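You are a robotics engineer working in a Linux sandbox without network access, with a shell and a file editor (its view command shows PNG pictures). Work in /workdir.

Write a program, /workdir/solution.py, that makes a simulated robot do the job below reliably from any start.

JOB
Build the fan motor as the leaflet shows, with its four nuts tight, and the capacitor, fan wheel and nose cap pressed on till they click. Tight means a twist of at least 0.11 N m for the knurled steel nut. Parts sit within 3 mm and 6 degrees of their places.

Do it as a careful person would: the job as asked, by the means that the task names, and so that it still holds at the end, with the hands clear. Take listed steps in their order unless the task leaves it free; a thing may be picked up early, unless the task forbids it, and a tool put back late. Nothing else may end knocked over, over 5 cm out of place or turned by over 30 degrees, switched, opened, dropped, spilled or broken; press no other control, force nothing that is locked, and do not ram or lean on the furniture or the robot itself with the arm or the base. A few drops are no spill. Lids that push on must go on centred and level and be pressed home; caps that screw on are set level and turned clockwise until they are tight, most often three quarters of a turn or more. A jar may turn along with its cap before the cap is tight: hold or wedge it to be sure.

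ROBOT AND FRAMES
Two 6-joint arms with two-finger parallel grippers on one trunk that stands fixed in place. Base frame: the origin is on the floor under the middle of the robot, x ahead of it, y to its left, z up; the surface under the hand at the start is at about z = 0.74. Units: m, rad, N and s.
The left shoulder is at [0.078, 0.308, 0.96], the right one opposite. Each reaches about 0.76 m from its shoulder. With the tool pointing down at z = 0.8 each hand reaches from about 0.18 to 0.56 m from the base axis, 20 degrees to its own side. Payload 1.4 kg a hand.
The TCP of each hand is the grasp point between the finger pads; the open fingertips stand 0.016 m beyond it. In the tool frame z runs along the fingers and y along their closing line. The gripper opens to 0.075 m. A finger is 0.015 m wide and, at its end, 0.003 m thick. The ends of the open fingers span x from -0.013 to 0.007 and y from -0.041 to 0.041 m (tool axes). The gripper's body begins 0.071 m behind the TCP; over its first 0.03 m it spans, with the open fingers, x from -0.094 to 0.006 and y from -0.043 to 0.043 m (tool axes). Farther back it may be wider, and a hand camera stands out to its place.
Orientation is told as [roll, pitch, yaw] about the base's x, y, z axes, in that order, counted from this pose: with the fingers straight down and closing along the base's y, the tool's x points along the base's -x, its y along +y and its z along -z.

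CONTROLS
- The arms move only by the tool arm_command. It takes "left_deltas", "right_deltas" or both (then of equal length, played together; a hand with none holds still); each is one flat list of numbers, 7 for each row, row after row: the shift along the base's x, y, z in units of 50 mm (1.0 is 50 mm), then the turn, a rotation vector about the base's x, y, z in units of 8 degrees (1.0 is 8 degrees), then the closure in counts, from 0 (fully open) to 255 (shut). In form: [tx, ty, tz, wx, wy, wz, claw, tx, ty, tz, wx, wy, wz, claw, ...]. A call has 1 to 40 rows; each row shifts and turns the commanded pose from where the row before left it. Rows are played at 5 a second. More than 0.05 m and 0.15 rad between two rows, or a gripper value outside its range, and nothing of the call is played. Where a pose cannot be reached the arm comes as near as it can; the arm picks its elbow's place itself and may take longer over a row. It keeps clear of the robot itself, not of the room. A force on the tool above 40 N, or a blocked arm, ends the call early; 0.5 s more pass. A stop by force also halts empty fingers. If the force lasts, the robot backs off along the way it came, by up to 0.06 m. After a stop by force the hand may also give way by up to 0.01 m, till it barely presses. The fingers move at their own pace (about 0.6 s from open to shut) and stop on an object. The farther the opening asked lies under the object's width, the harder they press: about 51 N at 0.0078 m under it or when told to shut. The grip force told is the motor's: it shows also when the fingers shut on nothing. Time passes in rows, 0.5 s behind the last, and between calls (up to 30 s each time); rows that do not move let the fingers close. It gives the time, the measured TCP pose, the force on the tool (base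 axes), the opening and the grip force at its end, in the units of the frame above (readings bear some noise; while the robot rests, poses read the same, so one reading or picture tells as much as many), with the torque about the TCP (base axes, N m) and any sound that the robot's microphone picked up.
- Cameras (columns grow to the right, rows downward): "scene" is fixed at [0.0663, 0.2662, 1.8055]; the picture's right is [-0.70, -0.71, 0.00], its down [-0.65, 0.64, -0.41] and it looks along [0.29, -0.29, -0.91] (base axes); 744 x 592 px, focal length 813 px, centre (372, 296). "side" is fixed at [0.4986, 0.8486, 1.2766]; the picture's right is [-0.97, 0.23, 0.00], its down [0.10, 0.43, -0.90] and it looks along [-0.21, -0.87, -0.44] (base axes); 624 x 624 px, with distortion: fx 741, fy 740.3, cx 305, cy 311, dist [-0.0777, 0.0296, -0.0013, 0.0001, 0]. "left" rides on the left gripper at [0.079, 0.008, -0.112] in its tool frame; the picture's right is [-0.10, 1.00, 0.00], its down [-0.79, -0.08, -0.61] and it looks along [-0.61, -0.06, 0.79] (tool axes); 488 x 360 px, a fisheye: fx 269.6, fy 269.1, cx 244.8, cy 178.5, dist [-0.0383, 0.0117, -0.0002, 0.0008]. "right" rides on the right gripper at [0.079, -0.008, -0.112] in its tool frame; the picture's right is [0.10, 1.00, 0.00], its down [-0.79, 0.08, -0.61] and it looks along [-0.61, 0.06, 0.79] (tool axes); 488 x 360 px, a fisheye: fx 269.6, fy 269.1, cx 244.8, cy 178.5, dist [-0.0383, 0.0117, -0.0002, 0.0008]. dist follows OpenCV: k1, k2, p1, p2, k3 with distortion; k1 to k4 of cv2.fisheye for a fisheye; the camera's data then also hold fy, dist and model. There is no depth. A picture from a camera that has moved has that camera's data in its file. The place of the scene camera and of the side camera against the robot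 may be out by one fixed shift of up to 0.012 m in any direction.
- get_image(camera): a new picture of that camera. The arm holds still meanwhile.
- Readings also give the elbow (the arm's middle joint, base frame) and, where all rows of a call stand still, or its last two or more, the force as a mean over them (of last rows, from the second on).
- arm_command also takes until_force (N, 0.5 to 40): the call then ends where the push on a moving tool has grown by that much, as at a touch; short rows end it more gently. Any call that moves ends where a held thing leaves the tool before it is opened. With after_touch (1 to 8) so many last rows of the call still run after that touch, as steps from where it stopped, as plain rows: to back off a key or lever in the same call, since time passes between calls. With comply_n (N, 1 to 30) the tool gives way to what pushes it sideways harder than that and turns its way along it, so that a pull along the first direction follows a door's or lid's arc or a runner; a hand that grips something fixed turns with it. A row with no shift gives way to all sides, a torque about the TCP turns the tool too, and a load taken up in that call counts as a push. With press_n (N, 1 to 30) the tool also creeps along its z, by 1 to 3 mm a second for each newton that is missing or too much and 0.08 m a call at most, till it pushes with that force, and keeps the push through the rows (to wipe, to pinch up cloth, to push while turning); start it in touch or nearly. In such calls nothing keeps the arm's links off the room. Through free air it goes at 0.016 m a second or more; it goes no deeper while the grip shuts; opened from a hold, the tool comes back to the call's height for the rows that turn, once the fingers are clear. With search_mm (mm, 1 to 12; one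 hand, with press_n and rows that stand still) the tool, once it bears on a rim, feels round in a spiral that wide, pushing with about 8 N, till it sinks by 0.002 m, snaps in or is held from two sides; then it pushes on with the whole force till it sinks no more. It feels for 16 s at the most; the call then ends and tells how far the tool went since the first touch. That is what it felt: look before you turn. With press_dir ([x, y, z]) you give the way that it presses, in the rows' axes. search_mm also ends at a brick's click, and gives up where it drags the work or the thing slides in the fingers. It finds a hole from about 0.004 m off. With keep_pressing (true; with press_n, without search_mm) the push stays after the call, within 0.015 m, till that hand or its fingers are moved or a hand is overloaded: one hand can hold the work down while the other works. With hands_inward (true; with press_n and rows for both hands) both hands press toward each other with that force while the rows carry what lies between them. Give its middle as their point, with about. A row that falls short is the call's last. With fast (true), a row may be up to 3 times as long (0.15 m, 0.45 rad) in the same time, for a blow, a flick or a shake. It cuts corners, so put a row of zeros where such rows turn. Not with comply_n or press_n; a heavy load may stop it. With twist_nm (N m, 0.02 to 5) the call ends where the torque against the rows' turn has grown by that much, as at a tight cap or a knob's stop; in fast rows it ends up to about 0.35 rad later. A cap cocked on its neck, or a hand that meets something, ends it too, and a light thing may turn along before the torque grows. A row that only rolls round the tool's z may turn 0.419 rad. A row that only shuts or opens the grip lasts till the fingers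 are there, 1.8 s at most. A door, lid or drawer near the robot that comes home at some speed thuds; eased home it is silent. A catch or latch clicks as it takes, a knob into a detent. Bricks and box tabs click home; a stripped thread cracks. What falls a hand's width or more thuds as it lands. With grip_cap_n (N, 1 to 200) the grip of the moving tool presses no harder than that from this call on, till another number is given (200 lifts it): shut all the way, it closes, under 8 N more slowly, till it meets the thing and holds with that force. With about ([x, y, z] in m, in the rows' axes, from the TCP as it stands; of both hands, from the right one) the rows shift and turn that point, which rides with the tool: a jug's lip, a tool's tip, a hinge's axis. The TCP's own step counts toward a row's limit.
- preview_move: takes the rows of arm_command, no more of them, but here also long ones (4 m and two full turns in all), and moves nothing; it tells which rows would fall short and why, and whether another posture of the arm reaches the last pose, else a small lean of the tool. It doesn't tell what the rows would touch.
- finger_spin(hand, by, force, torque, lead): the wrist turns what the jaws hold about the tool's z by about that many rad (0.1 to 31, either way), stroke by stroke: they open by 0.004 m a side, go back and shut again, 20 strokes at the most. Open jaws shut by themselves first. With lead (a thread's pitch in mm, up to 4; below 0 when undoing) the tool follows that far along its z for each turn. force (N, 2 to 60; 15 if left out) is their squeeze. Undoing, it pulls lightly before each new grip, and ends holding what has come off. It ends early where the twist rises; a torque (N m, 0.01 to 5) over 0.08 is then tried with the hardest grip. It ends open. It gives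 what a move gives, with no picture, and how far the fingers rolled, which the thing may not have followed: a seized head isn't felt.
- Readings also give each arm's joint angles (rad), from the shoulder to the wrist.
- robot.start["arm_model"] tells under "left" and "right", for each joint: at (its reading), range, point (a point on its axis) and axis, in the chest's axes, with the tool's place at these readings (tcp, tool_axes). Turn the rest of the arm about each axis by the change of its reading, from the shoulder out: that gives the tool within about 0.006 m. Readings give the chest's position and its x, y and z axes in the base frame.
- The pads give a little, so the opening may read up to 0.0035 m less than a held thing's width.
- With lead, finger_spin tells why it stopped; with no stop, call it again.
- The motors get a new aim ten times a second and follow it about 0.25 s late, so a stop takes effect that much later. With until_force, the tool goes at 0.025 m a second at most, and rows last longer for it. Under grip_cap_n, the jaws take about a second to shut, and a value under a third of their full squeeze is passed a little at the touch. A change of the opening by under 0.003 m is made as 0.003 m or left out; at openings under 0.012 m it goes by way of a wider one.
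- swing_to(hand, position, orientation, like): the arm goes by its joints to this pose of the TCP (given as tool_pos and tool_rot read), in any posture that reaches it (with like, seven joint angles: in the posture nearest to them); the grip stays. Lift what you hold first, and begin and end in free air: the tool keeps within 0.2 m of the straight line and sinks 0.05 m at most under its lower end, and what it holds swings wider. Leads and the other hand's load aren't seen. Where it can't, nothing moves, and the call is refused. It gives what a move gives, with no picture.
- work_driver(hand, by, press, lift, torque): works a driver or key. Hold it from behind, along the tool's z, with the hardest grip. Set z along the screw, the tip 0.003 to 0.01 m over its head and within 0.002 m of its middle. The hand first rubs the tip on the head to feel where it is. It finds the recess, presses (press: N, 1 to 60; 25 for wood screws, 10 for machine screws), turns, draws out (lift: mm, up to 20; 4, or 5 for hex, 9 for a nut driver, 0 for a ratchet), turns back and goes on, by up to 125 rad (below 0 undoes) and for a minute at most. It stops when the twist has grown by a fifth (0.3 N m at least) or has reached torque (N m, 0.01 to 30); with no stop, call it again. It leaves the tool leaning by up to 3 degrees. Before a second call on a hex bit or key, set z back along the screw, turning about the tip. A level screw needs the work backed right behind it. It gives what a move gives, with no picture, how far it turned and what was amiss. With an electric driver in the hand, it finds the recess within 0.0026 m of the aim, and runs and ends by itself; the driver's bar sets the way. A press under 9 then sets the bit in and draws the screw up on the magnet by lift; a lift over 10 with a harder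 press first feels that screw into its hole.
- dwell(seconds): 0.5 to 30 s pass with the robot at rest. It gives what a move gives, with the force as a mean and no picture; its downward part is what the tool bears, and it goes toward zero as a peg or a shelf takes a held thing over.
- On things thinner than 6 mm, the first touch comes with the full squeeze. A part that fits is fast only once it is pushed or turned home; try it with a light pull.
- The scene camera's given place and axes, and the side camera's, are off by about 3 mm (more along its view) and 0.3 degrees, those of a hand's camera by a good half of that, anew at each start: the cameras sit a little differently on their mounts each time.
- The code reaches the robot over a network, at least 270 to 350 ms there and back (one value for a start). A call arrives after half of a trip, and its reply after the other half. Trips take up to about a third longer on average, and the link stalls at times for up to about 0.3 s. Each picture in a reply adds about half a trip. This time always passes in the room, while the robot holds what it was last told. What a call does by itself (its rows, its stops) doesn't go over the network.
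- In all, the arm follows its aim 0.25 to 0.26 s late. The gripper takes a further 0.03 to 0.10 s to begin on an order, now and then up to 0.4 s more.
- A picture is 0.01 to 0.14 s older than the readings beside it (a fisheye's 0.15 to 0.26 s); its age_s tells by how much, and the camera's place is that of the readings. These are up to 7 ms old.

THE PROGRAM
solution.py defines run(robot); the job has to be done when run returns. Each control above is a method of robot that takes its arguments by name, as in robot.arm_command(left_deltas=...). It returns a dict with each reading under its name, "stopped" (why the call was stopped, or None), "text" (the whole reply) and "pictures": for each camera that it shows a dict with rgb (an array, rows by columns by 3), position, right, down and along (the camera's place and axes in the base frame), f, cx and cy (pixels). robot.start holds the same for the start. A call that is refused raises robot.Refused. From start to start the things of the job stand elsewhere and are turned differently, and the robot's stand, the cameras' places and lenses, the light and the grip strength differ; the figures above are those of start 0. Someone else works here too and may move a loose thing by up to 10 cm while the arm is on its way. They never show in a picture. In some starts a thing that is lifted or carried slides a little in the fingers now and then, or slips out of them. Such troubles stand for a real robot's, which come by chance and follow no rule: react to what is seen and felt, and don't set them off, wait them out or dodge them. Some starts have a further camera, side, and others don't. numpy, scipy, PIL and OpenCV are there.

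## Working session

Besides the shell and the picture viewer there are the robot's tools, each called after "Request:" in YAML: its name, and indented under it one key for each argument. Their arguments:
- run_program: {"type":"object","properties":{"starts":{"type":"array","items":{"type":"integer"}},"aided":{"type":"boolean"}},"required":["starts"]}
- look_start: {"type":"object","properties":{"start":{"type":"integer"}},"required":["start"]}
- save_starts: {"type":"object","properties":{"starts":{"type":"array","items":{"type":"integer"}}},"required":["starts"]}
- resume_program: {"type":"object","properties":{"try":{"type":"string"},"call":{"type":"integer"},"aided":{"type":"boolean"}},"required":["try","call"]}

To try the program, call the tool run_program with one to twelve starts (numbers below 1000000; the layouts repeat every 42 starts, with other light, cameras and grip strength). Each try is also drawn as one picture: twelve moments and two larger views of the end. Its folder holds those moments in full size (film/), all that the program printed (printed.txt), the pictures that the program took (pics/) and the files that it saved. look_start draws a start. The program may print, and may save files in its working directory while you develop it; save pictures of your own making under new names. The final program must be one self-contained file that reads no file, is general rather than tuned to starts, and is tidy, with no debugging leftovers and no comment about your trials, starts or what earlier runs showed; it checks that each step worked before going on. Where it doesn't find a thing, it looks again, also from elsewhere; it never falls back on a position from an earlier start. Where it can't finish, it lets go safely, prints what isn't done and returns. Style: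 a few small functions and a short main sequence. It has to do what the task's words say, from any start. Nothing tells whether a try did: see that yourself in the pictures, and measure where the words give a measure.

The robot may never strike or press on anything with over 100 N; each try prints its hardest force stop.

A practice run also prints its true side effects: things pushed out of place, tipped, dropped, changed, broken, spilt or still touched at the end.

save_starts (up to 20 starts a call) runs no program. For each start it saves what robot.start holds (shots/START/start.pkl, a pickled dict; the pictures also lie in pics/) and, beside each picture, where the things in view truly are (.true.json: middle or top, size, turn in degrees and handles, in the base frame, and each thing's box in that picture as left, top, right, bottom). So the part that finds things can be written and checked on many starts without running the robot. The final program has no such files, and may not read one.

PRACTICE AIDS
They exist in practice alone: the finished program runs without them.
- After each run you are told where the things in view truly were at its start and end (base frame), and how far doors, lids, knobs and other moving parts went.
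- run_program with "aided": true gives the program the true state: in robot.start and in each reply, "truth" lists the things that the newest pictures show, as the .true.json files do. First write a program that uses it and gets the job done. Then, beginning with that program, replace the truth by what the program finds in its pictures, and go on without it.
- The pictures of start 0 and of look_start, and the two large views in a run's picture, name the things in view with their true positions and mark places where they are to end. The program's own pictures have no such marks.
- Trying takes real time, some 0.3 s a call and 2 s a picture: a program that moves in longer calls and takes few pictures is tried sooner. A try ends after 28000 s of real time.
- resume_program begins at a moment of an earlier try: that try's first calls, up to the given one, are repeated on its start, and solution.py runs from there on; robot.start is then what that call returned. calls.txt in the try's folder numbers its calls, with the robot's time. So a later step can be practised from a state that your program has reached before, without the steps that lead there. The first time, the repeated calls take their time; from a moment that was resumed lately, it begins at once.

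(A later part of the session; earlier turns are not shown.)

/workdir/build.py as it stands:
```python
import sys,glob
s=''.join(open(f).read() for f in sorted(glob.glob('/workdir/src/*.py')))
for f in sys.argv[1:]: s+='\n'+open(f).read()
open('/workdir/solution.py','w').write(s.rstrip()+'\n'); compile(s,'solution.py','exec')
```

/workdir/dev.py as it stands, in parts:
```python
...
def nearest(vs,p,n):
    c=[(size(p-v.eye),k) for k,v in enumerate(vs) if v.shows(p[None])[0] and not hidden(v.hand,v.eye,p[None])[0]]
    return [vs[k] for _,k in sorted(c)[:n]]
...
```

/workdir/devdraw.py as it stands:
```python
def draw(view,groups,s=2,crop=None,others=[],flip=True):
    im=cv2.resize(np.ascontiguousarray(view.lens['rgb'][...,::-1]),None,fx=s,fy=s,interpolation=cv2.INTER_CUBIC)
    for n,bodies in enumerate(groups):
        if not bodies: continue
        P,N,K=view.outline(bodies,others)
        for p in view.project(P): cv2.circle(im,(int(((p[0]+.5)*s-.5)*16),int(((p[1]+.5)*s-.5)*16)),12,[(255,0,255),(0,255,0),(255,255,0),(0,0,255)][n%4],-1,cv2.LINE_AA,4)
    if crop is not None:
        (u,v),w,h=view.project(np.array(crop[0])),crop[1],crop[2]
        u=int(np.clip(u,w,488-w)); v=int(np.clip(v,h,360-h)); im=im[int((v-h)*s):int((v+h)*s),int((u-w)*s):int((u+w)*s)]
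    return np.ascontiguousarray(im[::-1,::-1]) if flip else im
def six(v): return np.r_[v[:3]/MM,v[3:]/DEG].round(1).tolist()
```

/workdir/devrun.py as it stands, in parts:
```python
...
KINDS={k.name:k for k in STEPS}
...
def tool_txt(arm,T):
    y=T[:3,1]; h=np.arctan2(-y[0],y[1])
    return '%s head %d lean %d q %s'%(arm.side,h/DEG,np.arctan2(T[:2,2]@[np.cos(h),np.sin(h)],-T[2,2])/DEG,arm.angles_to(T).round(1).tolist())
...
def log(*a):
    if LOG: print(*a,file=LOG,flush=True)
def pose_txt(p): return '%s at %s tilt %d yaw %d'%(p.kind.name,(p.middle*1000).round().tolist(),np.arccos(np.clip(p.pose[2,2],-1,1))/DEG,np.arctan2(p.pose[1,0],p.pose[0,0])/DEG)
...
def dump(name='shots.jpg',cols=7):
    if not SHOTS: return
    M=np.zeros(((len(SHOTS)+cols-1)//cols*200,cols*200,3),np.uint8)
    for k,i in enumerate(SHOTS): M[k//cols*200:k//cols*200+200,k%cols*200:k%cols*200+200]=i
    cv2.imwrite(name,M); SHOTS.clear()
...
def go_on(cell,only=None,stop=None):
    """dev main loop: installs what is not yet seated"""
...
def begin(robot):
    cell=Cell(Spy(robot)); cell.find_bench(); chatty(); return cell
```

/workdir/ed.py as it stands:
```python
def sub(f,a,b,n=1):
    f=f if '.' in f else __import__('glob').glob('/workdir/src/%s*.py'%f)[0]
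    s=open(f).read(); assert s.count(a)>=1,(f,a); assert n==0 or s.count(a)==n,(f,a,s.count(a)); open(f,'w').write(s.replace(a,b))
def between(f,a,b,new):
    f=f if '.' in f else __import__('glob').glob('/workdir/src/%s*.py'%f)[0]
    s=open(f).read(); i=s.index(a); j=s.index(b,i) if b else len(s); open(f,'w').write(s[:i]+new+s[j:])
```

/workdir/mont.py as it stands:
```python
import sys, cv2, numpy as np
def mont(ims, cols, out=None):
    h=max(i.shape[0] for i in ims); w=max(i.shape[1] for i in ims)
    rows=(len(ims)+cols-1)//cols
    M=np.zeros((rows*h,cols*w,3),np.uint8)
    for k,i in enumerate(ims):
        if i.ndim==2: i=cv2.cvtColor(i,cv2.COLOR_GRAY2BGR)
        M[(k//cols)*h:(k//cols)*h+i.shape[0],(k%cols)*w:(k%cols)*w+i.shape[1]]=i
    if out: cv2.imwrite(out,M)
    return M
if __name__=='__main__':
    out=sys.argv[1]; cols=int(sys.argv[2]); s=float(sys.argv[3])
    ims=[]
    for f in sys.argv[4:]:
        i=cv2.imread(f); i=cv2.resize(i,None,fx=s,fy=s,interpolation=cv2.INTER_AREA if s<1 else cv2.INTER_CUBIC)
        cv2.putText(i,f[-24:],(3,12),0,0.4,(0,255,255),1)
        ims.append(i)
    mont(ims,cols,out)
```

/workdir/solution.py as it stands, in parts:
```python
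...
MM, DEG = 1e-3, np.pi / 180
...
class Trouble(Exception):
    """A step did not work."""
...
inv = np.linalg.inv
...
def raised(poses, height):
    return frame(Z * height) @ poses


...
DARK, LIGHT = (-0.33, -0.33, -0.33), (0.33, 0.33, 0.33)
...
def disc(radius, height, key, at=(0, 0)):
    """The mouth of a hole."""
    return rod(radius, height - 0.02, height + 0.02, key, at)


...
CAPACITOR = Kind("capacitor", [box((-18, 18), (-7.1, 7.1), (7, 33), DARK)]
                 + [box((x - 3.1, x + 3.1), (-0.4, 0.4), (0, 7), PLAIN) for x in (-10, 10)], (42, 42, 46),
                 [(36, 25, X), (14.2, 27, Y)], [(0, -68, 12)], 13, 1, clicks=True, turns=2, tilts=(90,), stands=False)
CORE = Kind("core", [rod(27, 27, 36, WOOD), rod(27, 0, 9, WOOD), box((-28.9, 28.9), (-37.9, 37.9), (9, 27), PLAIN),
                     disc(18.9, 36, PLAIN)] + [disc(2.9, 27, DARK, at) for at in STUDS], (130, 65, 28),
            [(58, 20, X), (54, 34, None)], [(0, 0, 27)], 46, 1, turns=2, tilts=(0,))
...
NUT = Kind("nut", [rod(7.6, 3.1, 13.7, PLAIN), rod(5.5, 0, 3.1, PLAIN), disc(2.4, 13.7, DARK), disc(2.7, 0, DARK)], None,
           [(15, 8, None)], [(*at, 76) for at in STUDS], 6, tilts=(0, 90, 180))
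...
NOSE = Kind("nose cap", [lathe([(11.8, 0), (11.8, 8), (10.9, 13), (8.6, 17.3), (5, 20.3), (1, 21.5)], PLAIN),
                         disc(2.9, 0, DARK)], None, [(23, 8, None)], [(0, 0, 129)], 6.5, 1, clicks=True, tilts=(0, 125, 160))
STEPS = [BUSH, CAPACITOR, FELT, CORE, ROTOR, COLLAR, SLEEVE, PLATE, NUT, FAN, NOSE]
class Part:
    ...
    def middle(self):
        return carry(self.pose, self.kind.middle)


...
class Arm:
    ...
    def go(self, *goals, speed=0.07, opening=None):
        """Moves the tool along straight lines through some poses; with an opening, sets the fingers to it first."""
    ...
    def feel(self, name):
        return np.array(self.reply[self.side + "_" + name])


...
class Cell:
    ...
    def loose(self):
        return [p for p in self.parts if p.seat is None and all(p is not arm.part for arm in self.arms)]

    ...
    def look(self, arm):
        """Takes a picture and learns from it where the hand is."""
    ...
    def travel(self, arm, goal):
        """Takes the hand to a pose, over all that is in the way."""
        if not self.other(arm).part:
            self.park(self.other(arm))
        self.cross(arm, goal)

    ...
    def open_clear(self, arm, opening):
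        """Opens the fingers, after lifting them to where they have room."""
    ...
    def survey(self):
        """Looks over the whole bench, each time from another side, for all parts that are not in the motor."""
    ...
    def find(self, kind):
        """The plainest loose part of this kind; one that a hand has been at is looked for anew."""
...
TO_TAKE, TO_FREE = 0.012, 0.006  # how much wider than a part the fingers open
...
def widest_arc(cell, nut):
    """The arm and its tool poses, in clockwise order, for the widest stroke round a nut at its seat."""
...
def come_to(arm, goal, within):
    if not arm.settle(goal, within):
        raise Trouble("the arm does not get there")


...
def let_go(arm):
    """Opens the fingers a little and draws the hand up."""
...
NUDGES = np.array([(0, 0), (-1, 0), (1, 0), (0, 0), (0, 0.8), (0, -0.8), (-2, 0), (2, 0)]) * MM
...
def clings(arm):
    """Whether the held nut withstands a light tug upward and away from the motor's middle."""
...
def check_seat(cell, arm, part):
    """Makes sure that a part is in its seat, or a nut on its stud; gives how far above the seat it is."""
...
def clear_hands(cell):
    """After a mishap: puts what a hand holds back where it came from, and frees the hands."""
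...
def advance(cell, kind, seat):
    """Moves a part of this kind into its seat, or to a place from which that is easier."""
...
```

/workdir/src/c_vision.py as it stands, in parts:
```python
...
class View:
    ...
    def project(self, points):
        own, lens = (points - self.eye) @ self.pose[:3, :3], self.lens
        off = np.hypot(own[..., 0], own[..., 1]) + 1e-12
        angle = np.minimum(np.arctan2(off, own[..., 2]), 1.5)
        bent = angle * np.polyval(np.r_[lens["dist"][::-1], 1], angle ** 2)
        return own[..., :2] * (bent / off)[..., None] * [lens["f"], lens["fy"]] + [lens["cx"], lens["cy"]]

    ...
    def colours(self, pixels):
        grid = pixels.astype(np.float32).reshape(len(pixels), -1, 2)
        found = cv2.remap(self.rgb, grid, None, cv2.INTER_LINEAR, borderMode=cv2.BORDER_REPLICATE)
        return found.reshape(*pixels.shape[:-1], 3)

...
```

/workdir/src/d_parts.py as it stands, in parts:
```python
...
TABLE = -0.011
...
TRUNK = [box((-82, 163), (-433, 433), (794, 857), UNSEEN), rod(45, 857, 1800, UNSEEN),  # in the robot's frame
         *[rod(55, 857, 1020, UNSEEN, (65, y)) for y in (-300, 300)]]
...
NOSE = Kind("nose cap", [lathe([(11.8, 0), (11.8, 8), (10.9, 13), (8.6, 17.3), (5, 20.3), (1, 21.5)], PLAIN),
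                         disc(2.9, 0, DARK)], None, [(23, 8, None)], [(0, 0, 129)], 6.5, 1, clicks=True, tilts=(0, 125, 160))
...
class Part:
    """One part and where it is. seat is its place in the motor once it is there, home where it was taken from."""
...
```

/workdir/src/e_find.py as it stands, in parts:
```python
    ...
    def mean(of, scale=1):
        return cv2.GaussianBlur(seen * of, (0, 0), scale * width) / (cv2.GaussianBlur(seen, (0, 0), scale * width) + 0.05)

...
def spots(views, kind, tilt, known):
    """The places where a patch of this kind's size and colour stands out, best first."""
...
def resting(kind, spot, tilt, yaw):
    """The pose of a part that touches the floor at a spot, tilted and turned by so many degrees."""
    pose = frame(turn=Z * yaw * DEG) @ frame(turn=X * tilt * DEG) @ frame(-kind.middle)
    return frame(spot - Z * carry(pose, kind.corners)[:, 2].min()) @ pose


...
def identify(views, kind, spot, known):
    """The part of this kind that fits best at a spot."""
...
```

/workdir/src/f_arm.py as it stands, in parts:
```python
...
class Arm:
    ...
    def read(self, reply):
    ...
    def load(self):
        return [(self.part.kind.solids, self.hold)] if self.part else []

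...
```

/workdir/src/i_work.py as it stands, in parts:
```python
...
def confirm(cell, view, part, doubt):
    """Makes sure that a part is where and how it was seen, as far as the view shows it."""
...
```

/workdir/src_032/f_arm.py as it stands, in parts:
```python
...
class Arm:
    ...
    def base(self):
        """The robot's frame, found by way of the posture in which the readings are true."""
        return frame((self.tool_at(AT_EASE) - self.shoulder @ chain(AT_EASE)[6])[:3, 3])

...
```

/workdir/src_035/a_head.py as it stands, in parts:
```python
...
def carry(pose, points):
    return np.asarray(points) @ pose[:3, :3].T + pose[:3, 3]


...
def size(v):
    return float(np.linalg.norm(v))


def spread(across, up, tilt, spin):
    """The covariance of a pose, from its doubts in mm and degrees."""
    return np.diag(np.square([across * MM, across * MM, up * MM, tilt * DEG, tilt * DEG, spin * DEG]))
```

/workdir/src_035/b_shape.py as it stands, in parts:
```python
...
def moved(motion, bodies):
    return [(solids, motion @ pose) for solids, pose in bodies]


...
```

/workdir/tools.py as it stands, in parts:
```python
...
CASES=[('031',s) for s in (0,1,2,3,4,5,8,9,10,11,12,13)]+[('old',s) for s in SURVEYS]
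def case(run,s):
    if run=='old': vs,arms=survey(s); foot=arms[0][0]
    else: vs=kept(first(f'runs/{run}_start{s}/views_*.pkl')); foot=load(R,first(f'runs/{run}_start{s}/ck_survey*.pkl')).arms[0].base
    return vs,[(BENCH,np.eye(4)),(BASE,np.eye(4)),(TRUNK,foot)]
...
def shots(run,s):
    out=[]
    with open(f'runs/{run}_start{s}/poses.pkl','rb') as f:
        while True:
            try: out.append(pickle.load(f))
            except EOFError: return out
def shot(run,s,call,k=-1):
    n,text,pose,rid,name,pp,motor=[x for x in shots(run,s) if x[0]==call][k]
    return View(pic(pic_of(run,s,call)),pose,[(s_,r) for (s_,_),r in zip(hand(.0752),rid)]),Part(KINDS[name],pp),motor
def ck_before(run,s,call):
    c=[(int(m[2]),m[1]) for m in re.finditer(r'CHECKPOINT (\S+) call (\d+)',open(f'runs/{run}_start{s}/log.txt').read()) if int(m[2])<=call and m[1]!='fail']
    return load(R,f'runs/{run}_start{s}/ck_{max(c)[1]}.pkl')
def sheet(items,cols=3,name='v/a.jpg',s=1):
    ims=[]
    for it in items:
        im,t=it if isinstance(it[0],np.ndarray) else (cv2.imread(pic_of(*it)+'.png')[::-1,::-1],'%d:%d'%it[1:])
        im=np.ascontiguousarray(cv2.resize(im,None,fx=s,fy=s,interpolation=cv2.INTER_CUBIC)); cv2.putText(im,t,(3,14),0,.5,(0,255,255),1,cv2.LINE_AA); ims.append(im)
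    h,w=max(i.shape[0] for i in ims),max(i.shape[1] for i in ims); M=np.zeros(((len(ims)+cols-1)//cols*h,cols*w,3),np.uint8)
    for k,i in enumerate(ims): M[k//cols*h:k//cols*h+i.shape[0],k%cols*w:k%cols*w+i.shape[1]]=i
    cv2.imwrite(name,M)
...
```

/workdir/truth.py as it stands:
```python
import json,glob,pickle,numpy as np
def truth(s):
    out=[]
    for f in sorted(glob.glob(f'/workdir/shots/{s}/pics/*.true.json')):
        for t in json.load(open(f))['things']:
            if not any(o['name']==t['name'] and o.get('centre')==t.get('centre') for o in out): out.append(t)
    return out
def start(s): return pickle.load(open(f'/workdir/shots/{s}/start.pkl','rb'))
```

View /workdir/v/a.jpg

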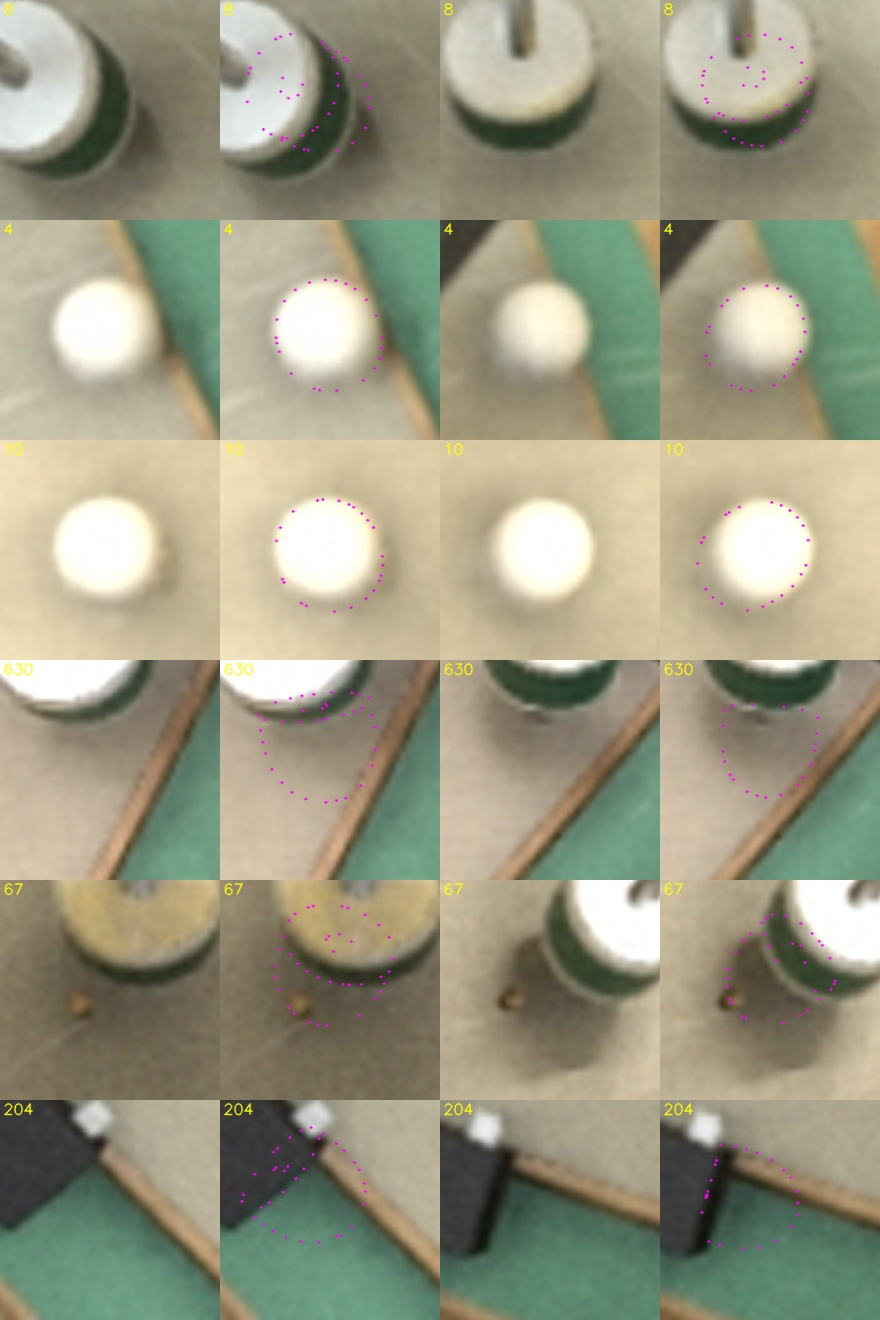

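```bash
cd /workdir && cat > t72.py <<'E'
exec(open('dev.py').read())
items=[]
for run,s in CASES:
    vs,known=case(run,s); P=[Part(NOSE,p) for n,p in pickle.load(open(f'v/found{s}.pkl','rb')) if n=='nose cap']
    if not P: print(s,'none'); continue
    b=P[0]; S=NOSE.solids[0]; pts=carry(b.pose,S.centre+.85*(S.points-S.centre))
    C=np.vstack([v.colours(v.project(pts)) for v in nearest(vs,b.middle,4)]); hi=C[C.mean(1)>np.percentile(C.mean(1),50)]
    print(s,np.median(hi,0).round().astype(int).tolist(),end='; ')
    items.append((draw(nearest(vs,b.middle,1)[0],[],3,(b.middle,22,22)),'%d'%s))
sheet(items,9)
E
python3 t72.py; tail -n +17 v/b0.txt
```

```text
0 [189, 194, 206]; 1 [193, 196, 207]; 2 [179, 191, 214]; 3 [177, 189, 212]; 4 none
5 [196, 191, 196]; 8 none
9 [178, 173, 174]; 10 [166, 176, 204]; 11 [173, 186, 207]; 12 [186, 196, 212]; 13 [203, 206, 220]; 30 [189, 187, 195]; 45 [202, 209, 229]; 48 [189, 205, 229]; 49 [208, 209, 229]; 57 [190, 192, 211]; 58 [188, 189, 196]; 60 [196, 205, 228]; 61 [183, 197, 223]; 67 [188, 195, 211]; 70 [194, 197, 208]; 73 [203, 204, 214]; 78 [186, 189, 199]; 83 [186, 194, 216]; 156 [190, 184, 191]; 175 [181, 191, 217]; 186 [187, 197, 219]; 204 [190, 197, 209]; 226 [189, 192, 201]; 292 [191, 199, 216]; 337 [189, 193, 203]; 403 [192, 201, 217]; 451 [199, 201, 211]; 630 [187, 189, 202]; 2 bush: 73 capa: 73 ring: 70 core: 75 roto: 65 coll: 69 slee: 73 70 67 52 plat: 59 nut: 68 67 65 65 whee: 64 cap: 60 [0] | ph 36[-138, -412] 33[69, -428] t 15
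0 bush: 70 capa: 68 ring: 70 core: 73 roto: 60 coll: 68 slee: 72 67 63 58 plat: 63 nut: 66 64 63 59 whee: 66 cap: 52 [0] | ph 27[4, -265] 32[4, -260] t 14
```

View /workdir/v/a.jpg

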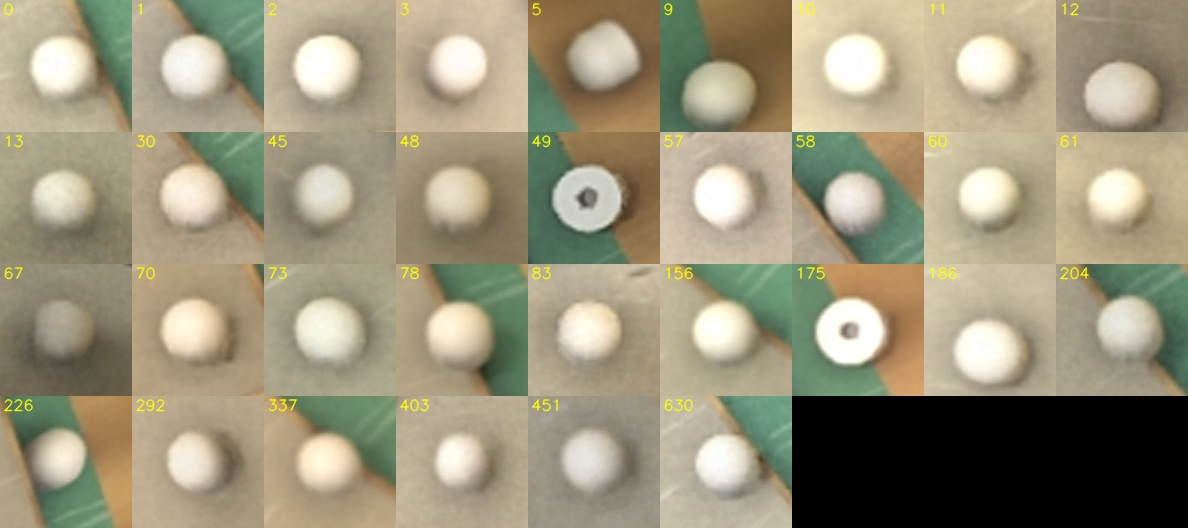

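```bash
cd /workdir && cat > t73.py <<'E'
exec(open('dev.py').read())
for run,s in CASES[int(sys.argv[1])::2]:
    vs,known=case(run,s); F=[Part(KINDS[n],p) for n,p in pickle.load(open(f'v/found{s}.pkl','rb'))]; known=known+[p.body for p in F if p.kind is not NOSE]
    P=[p for p in F if p.kind is NOSE]; out=[]
    for tint in ((230,236,255),None):
        NOSE.tint=tint; S=spots(vs,NOSE,0,known)[:30]
        if not P: P=[max([identify(vs,NOSE,x,known) for x in S[:6]],key=lambda p:p.quality)]; out.append(pose_txt(P[0])+' %.2f'%P[0].quality)
        d=np.linalg.norm((S-P[0].middle)[:,:2],axis=1); out.append('%d(%.0f)'%(d.argmin(),d.min()*1000))
    print(s,*out,end=' | ',flush=True)
E
python3 t73.py 0 & python3 t73.py 1 > v/o1.txt; wait; cat v/o1.txt
```

```text
0 0(1) 0(5) | 2 0(1) 0(2) | 4 nose cap at [-123.0, -394.0, 13.0] tilt 0 yaw 0 0.47 0(1) 0(8) | 8 nose cap at [-161.0, -293.0, 13.0] tilt 0 yaw 0 0.48 0(1) 0(5) | 10 0(1) 2(6) | 12 0(2) 2(4) | 30 0(1) 1(8) | 48 0(2) 1(5) | 57 0(1) 2(7) | 60 0(2) 1(6) | 67 0(2) 0(6) | 73 0(1) 0(4) | 83 0(3) 3(6) | 175 0(4) 0(9) | 204 0(5) 0(12) | 292 0(2) 1(7) | 403 0(1) 2(6) | 630 0(2) 0(4) | 1 0(2) 1(11) | 3 0(2) 2(6) | 5 0(5) 0(3) | 9 0(3) 0(4) | 11 0(1) 1(5) | 13 0(1) 1(5) | 45 0(2) 1(5) | 49 0(3) 0(7) | 58 0(1) 0(5) | 61 0(2) 6(7) | 70 0(2) 0(6) | 78 0(2) 0(11) | 156 0(1) 0(6) | 186 0(1) 4(7) | 226 0(1) 1(7) | 337 0(1) 0(9) | 451 0(1) 1(6) | 
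```

```bash
cd /workdir && cat > e6.py <<'E'
from ed import *
sub('d_parts','disc(2.9, 0, DARK)], None, [(23, 8, None)], [(0, 0, 129)], 6.5, 1, clicks=True, tilts=(0, 125, 160))','disc(2.9, 0, DARK)], (230, 236, 255),\n            [(23, 8, None)], [(0, 0, 129)], 6.5, 1, clicks=True, tilts=(0, 125, 165))')
E
python3 e6.py; cat > xb.py <<'E'
def tighten(cell,nut):
    arm, arc = widest_arc(cell, nut); width=NUT.grips[0][0]
    log('  arc',len(arc),tool_txt(arm,arc[0]),tool_txt(arm,arc[-1]))
    cell.open_clear(arm, width + TO_FREE + MM); cell.travel(arm, raised(arc[0], 0.03)); cell.look(arm); come_to(arm, raised(arc[0], 0.018), MM)
    lift = check_seat(cell, arm, nut); come_to(arm, raised(arc[0], lift), 1.5 * MM); arm.go(opening=0)
    if arm.opening < width - 4.5 * MM:
        nut.seat = None; raise Trouble("a nut came off its stud")
    out=[]
    for k, piece in enumerate(np.array_split(raised(arc[1:], lift - MM), len(arc) // 2)):
        arm.go(*piece); out.append(int(100*arm.feel("moment")[2]))
    log('  MZ',out); arm.part=nut; arm.hold=inv(arm.tool)@raised(cell.motor@nut.seat,lift); log('  late tug',clings(arm)); arm.part=None
    let_go(arm)
_start=start_nut; FIRST=[1]
def start_nut(cell,arm,seat):
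    global NUDGES
    keep=NUDGES
    if FIRST: FIRST.pop(); NUDGES=np.vstack([[(2.6*MM,0),(-2.6*MM,0)][int(abs(cell.arms[0].base[0,3])*1e4)%2],keep])
    try: _start(cell,arm,seat)
    finally: NUDGES=keep
def run(robot):
    LIMIT.update(real=2900,each=5)
    cell=begin(robot); cell.survey()
    cap=[p for p in cell.loose() if p.kind is CAPACITOR]; odd=not cap or cap[0].middle[0]<-.187
    for p in cell.loose():
        if p.kind is NUT and (p.pose[2,2]<.8 or p.middle[0]<-.19): p.quality+=.5
    nose=[p for p in cell.loose() if p.kind is NOSE and p.pose[2,2]<.8]
    go_on(cell,[CAPACITOR]*int(odd)+[CORE,NUT])
    for k in range(7*len(nose)):
        try:
            if cell.find(NOSE).pose[2,2]>.8: break
            advance(cell,NOSE,NOSE.seats[0])
        except Trouble as t: log('TROUBLE',t,'call',cell.robot.n); clear_hands(cell)
        finally: dump('s_nose%d.jpg'%k)
E
python3 build.py devdraw.py devrun.py xb.py && python3 -m pyflakes solution.py 2>/dev/null | head
```

```text
(no output)
```

```bash
cd /workdir && cat > t74.py <<'E'
exec(open('dev.py').read())
def attempt(s,n,pose=None,kind=NUT):
    v,p,m=shot('035',s,n); cell=ck_before('035',s,n); p.kind=kind
    if pose is not None: p.pose=pose
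    for a in cell.arms: a.part=None
    cell.parts=[q for q in cell.parts if q.seat is not None or size(q.middle-p.middle)>.012]+[p]; v.riders+=moved(inv(v.pose),[(TRUNK,cell.arms[0].base)])
    try: confirm(cell,v,p,spread(2,.2,.2,4)); r='ok'
    except Trouble as t: r=str(t)
    return '%d:%d %s -> %s'%(s,n,r,pose_txt(p))
log=print
print(attempt(204,90,resting(NUT,np.array([-.221,.068,TABLE]),0,0)))
print(attempt(204,90,resting(NUT,np.array([-.221,.068,TABLE]),180,0)))
print(attempt(451,1474)); print(attempt(630,566)); print(attempt(204,79,None,CAPACITOR)); print(attempt(175,759)); print(attempt(156,684)); print(attempt(337,428))
log=lambda *a:0; bad=0;tot=0
for s in (156,175,226,292,403,451,630,337):
    S=shots('035',s)
    for a,b in zip(S,S[1:]):
        if re.fullmatch(r'0\.\d\d',a[1]) and re.fullmatch(r'0\.\d\d',b[1]) and a[4]==b[4] and b[0]-a[0]<5 and a[2][2,3]>b[2][2,3]+.012 and a[5][2,3]<.03 and not globals().get('last')==(s,a[0]):
            r=attempt(s,a[0],None,KINDS[a[4]]); tot+=1; last=(s,b[0])
            if ' ok ' not in r: print(r)
print(tot)
E
python3 t74.py
```

```text
  refit nut q 0.57 n 52 [-2.4, 0.1, -0.0, 0.0, -0.0, -0.1]
  other   own 0.48
  ends nut 0.48 19.5 | 0.57 33.3 |
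204:90 the nut lies in another way -> nut at [-221.0, 68.0, -6.0] tilt 179 yaw 0
  refit nut q 0.64 n 74 [-0.2, 0.2, 0.0, 0.0, -0.0, 0.5]
  other   own 0.57
  ends nut 0.57 33.0 | 0.48 19.4 |
204:90 ok -> nut at [-221.0, 68.0, -6.0] tilt 179 yaw 0
  refit nut q 0.44 n 53 [-0.5, 0.1, 0.0, 0.0, -0.0, 2.1]
  other nut at [-217.0, -303.0, -3.0] tilt 90 yaw -87 0.52 own 0.37
  ends nut 0.51 19.6 | 0.40 14.8 |
451:1474 the nut lies in another way -> nut at [-217.0, -303.0, -3.0] tilt 90 yaw -87
  refit nut q 0.46 n 68 [1.1, 0.8, 0.0, 0.0, -0.0, -0.2]
  other nut at [-102.0, -182.0, 8.0] tilt 0 yaw 0 0.58 own 0.40
  ends nut 0.58 26.9 | 0.31 11.0 |
630:566 the nut lies in another way -> nut at [-102.0, -182.0, 8.0] tilt 0 yaw 0
  refit capacitor q 0.44 n 93 [-0.0, -0.0, 0.0, -0.0, 0.0, 0.1]
  other capacitor at [-213.0, -92.0, 2.0] tilt 60 yaw 89 0.21 own 0.40
  ends capacitor 0.40 22.4 | 0.38 16.6 |
204:79 ok -> capacitor at [-212.0, -92.0, 1.0] tilt 62 yaw 90
  refit nut q 0.13 n 63 [0.3, 1.2, 0.0, 0.0, 0.0, 0.6]
  other nut at [48.0, -185.0, 8.0] tilt 90 yaw -177 0.13 own 0.11
  ends nut 0.14 -2.2 | 0.21 2.5 |
175:759 the nut is not where it was -> nut at [48.0, -184.0, 8.0] tilt 89 yaw 82
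  refit nut q 0.19 n 38 [1.8, -0.4, 0.0, -0.0, 0.0, 2.3]
  other nut at [49.0, -155.0, 8.0] tilt 90 yaw 91 0.39 own 0.15
  ends nut 0.10 -3.0 | 0.10 -2.3 |
156:684 the nut is not where it was -> nut at [50.0, -153.0, 8.0] tilt 89 yaw 138
  refit nut q 0.89 n 43 [0.0, -0.0, -0.0, 0.0, -0.0, 0.2]
  other   own 0.72
337:428 ok -> nut at [-205.0, -234.0, -3.0] tilt 0 yaw 0
156:639 the nut lies in another way -> nut at [-223.0, -34.0, -3.0] tilt 0 yaw 0
451:1474 the nut lies in another way -> nut at [-217.0, -303.0, -3.0] tilt 90 yaw -87
183
```

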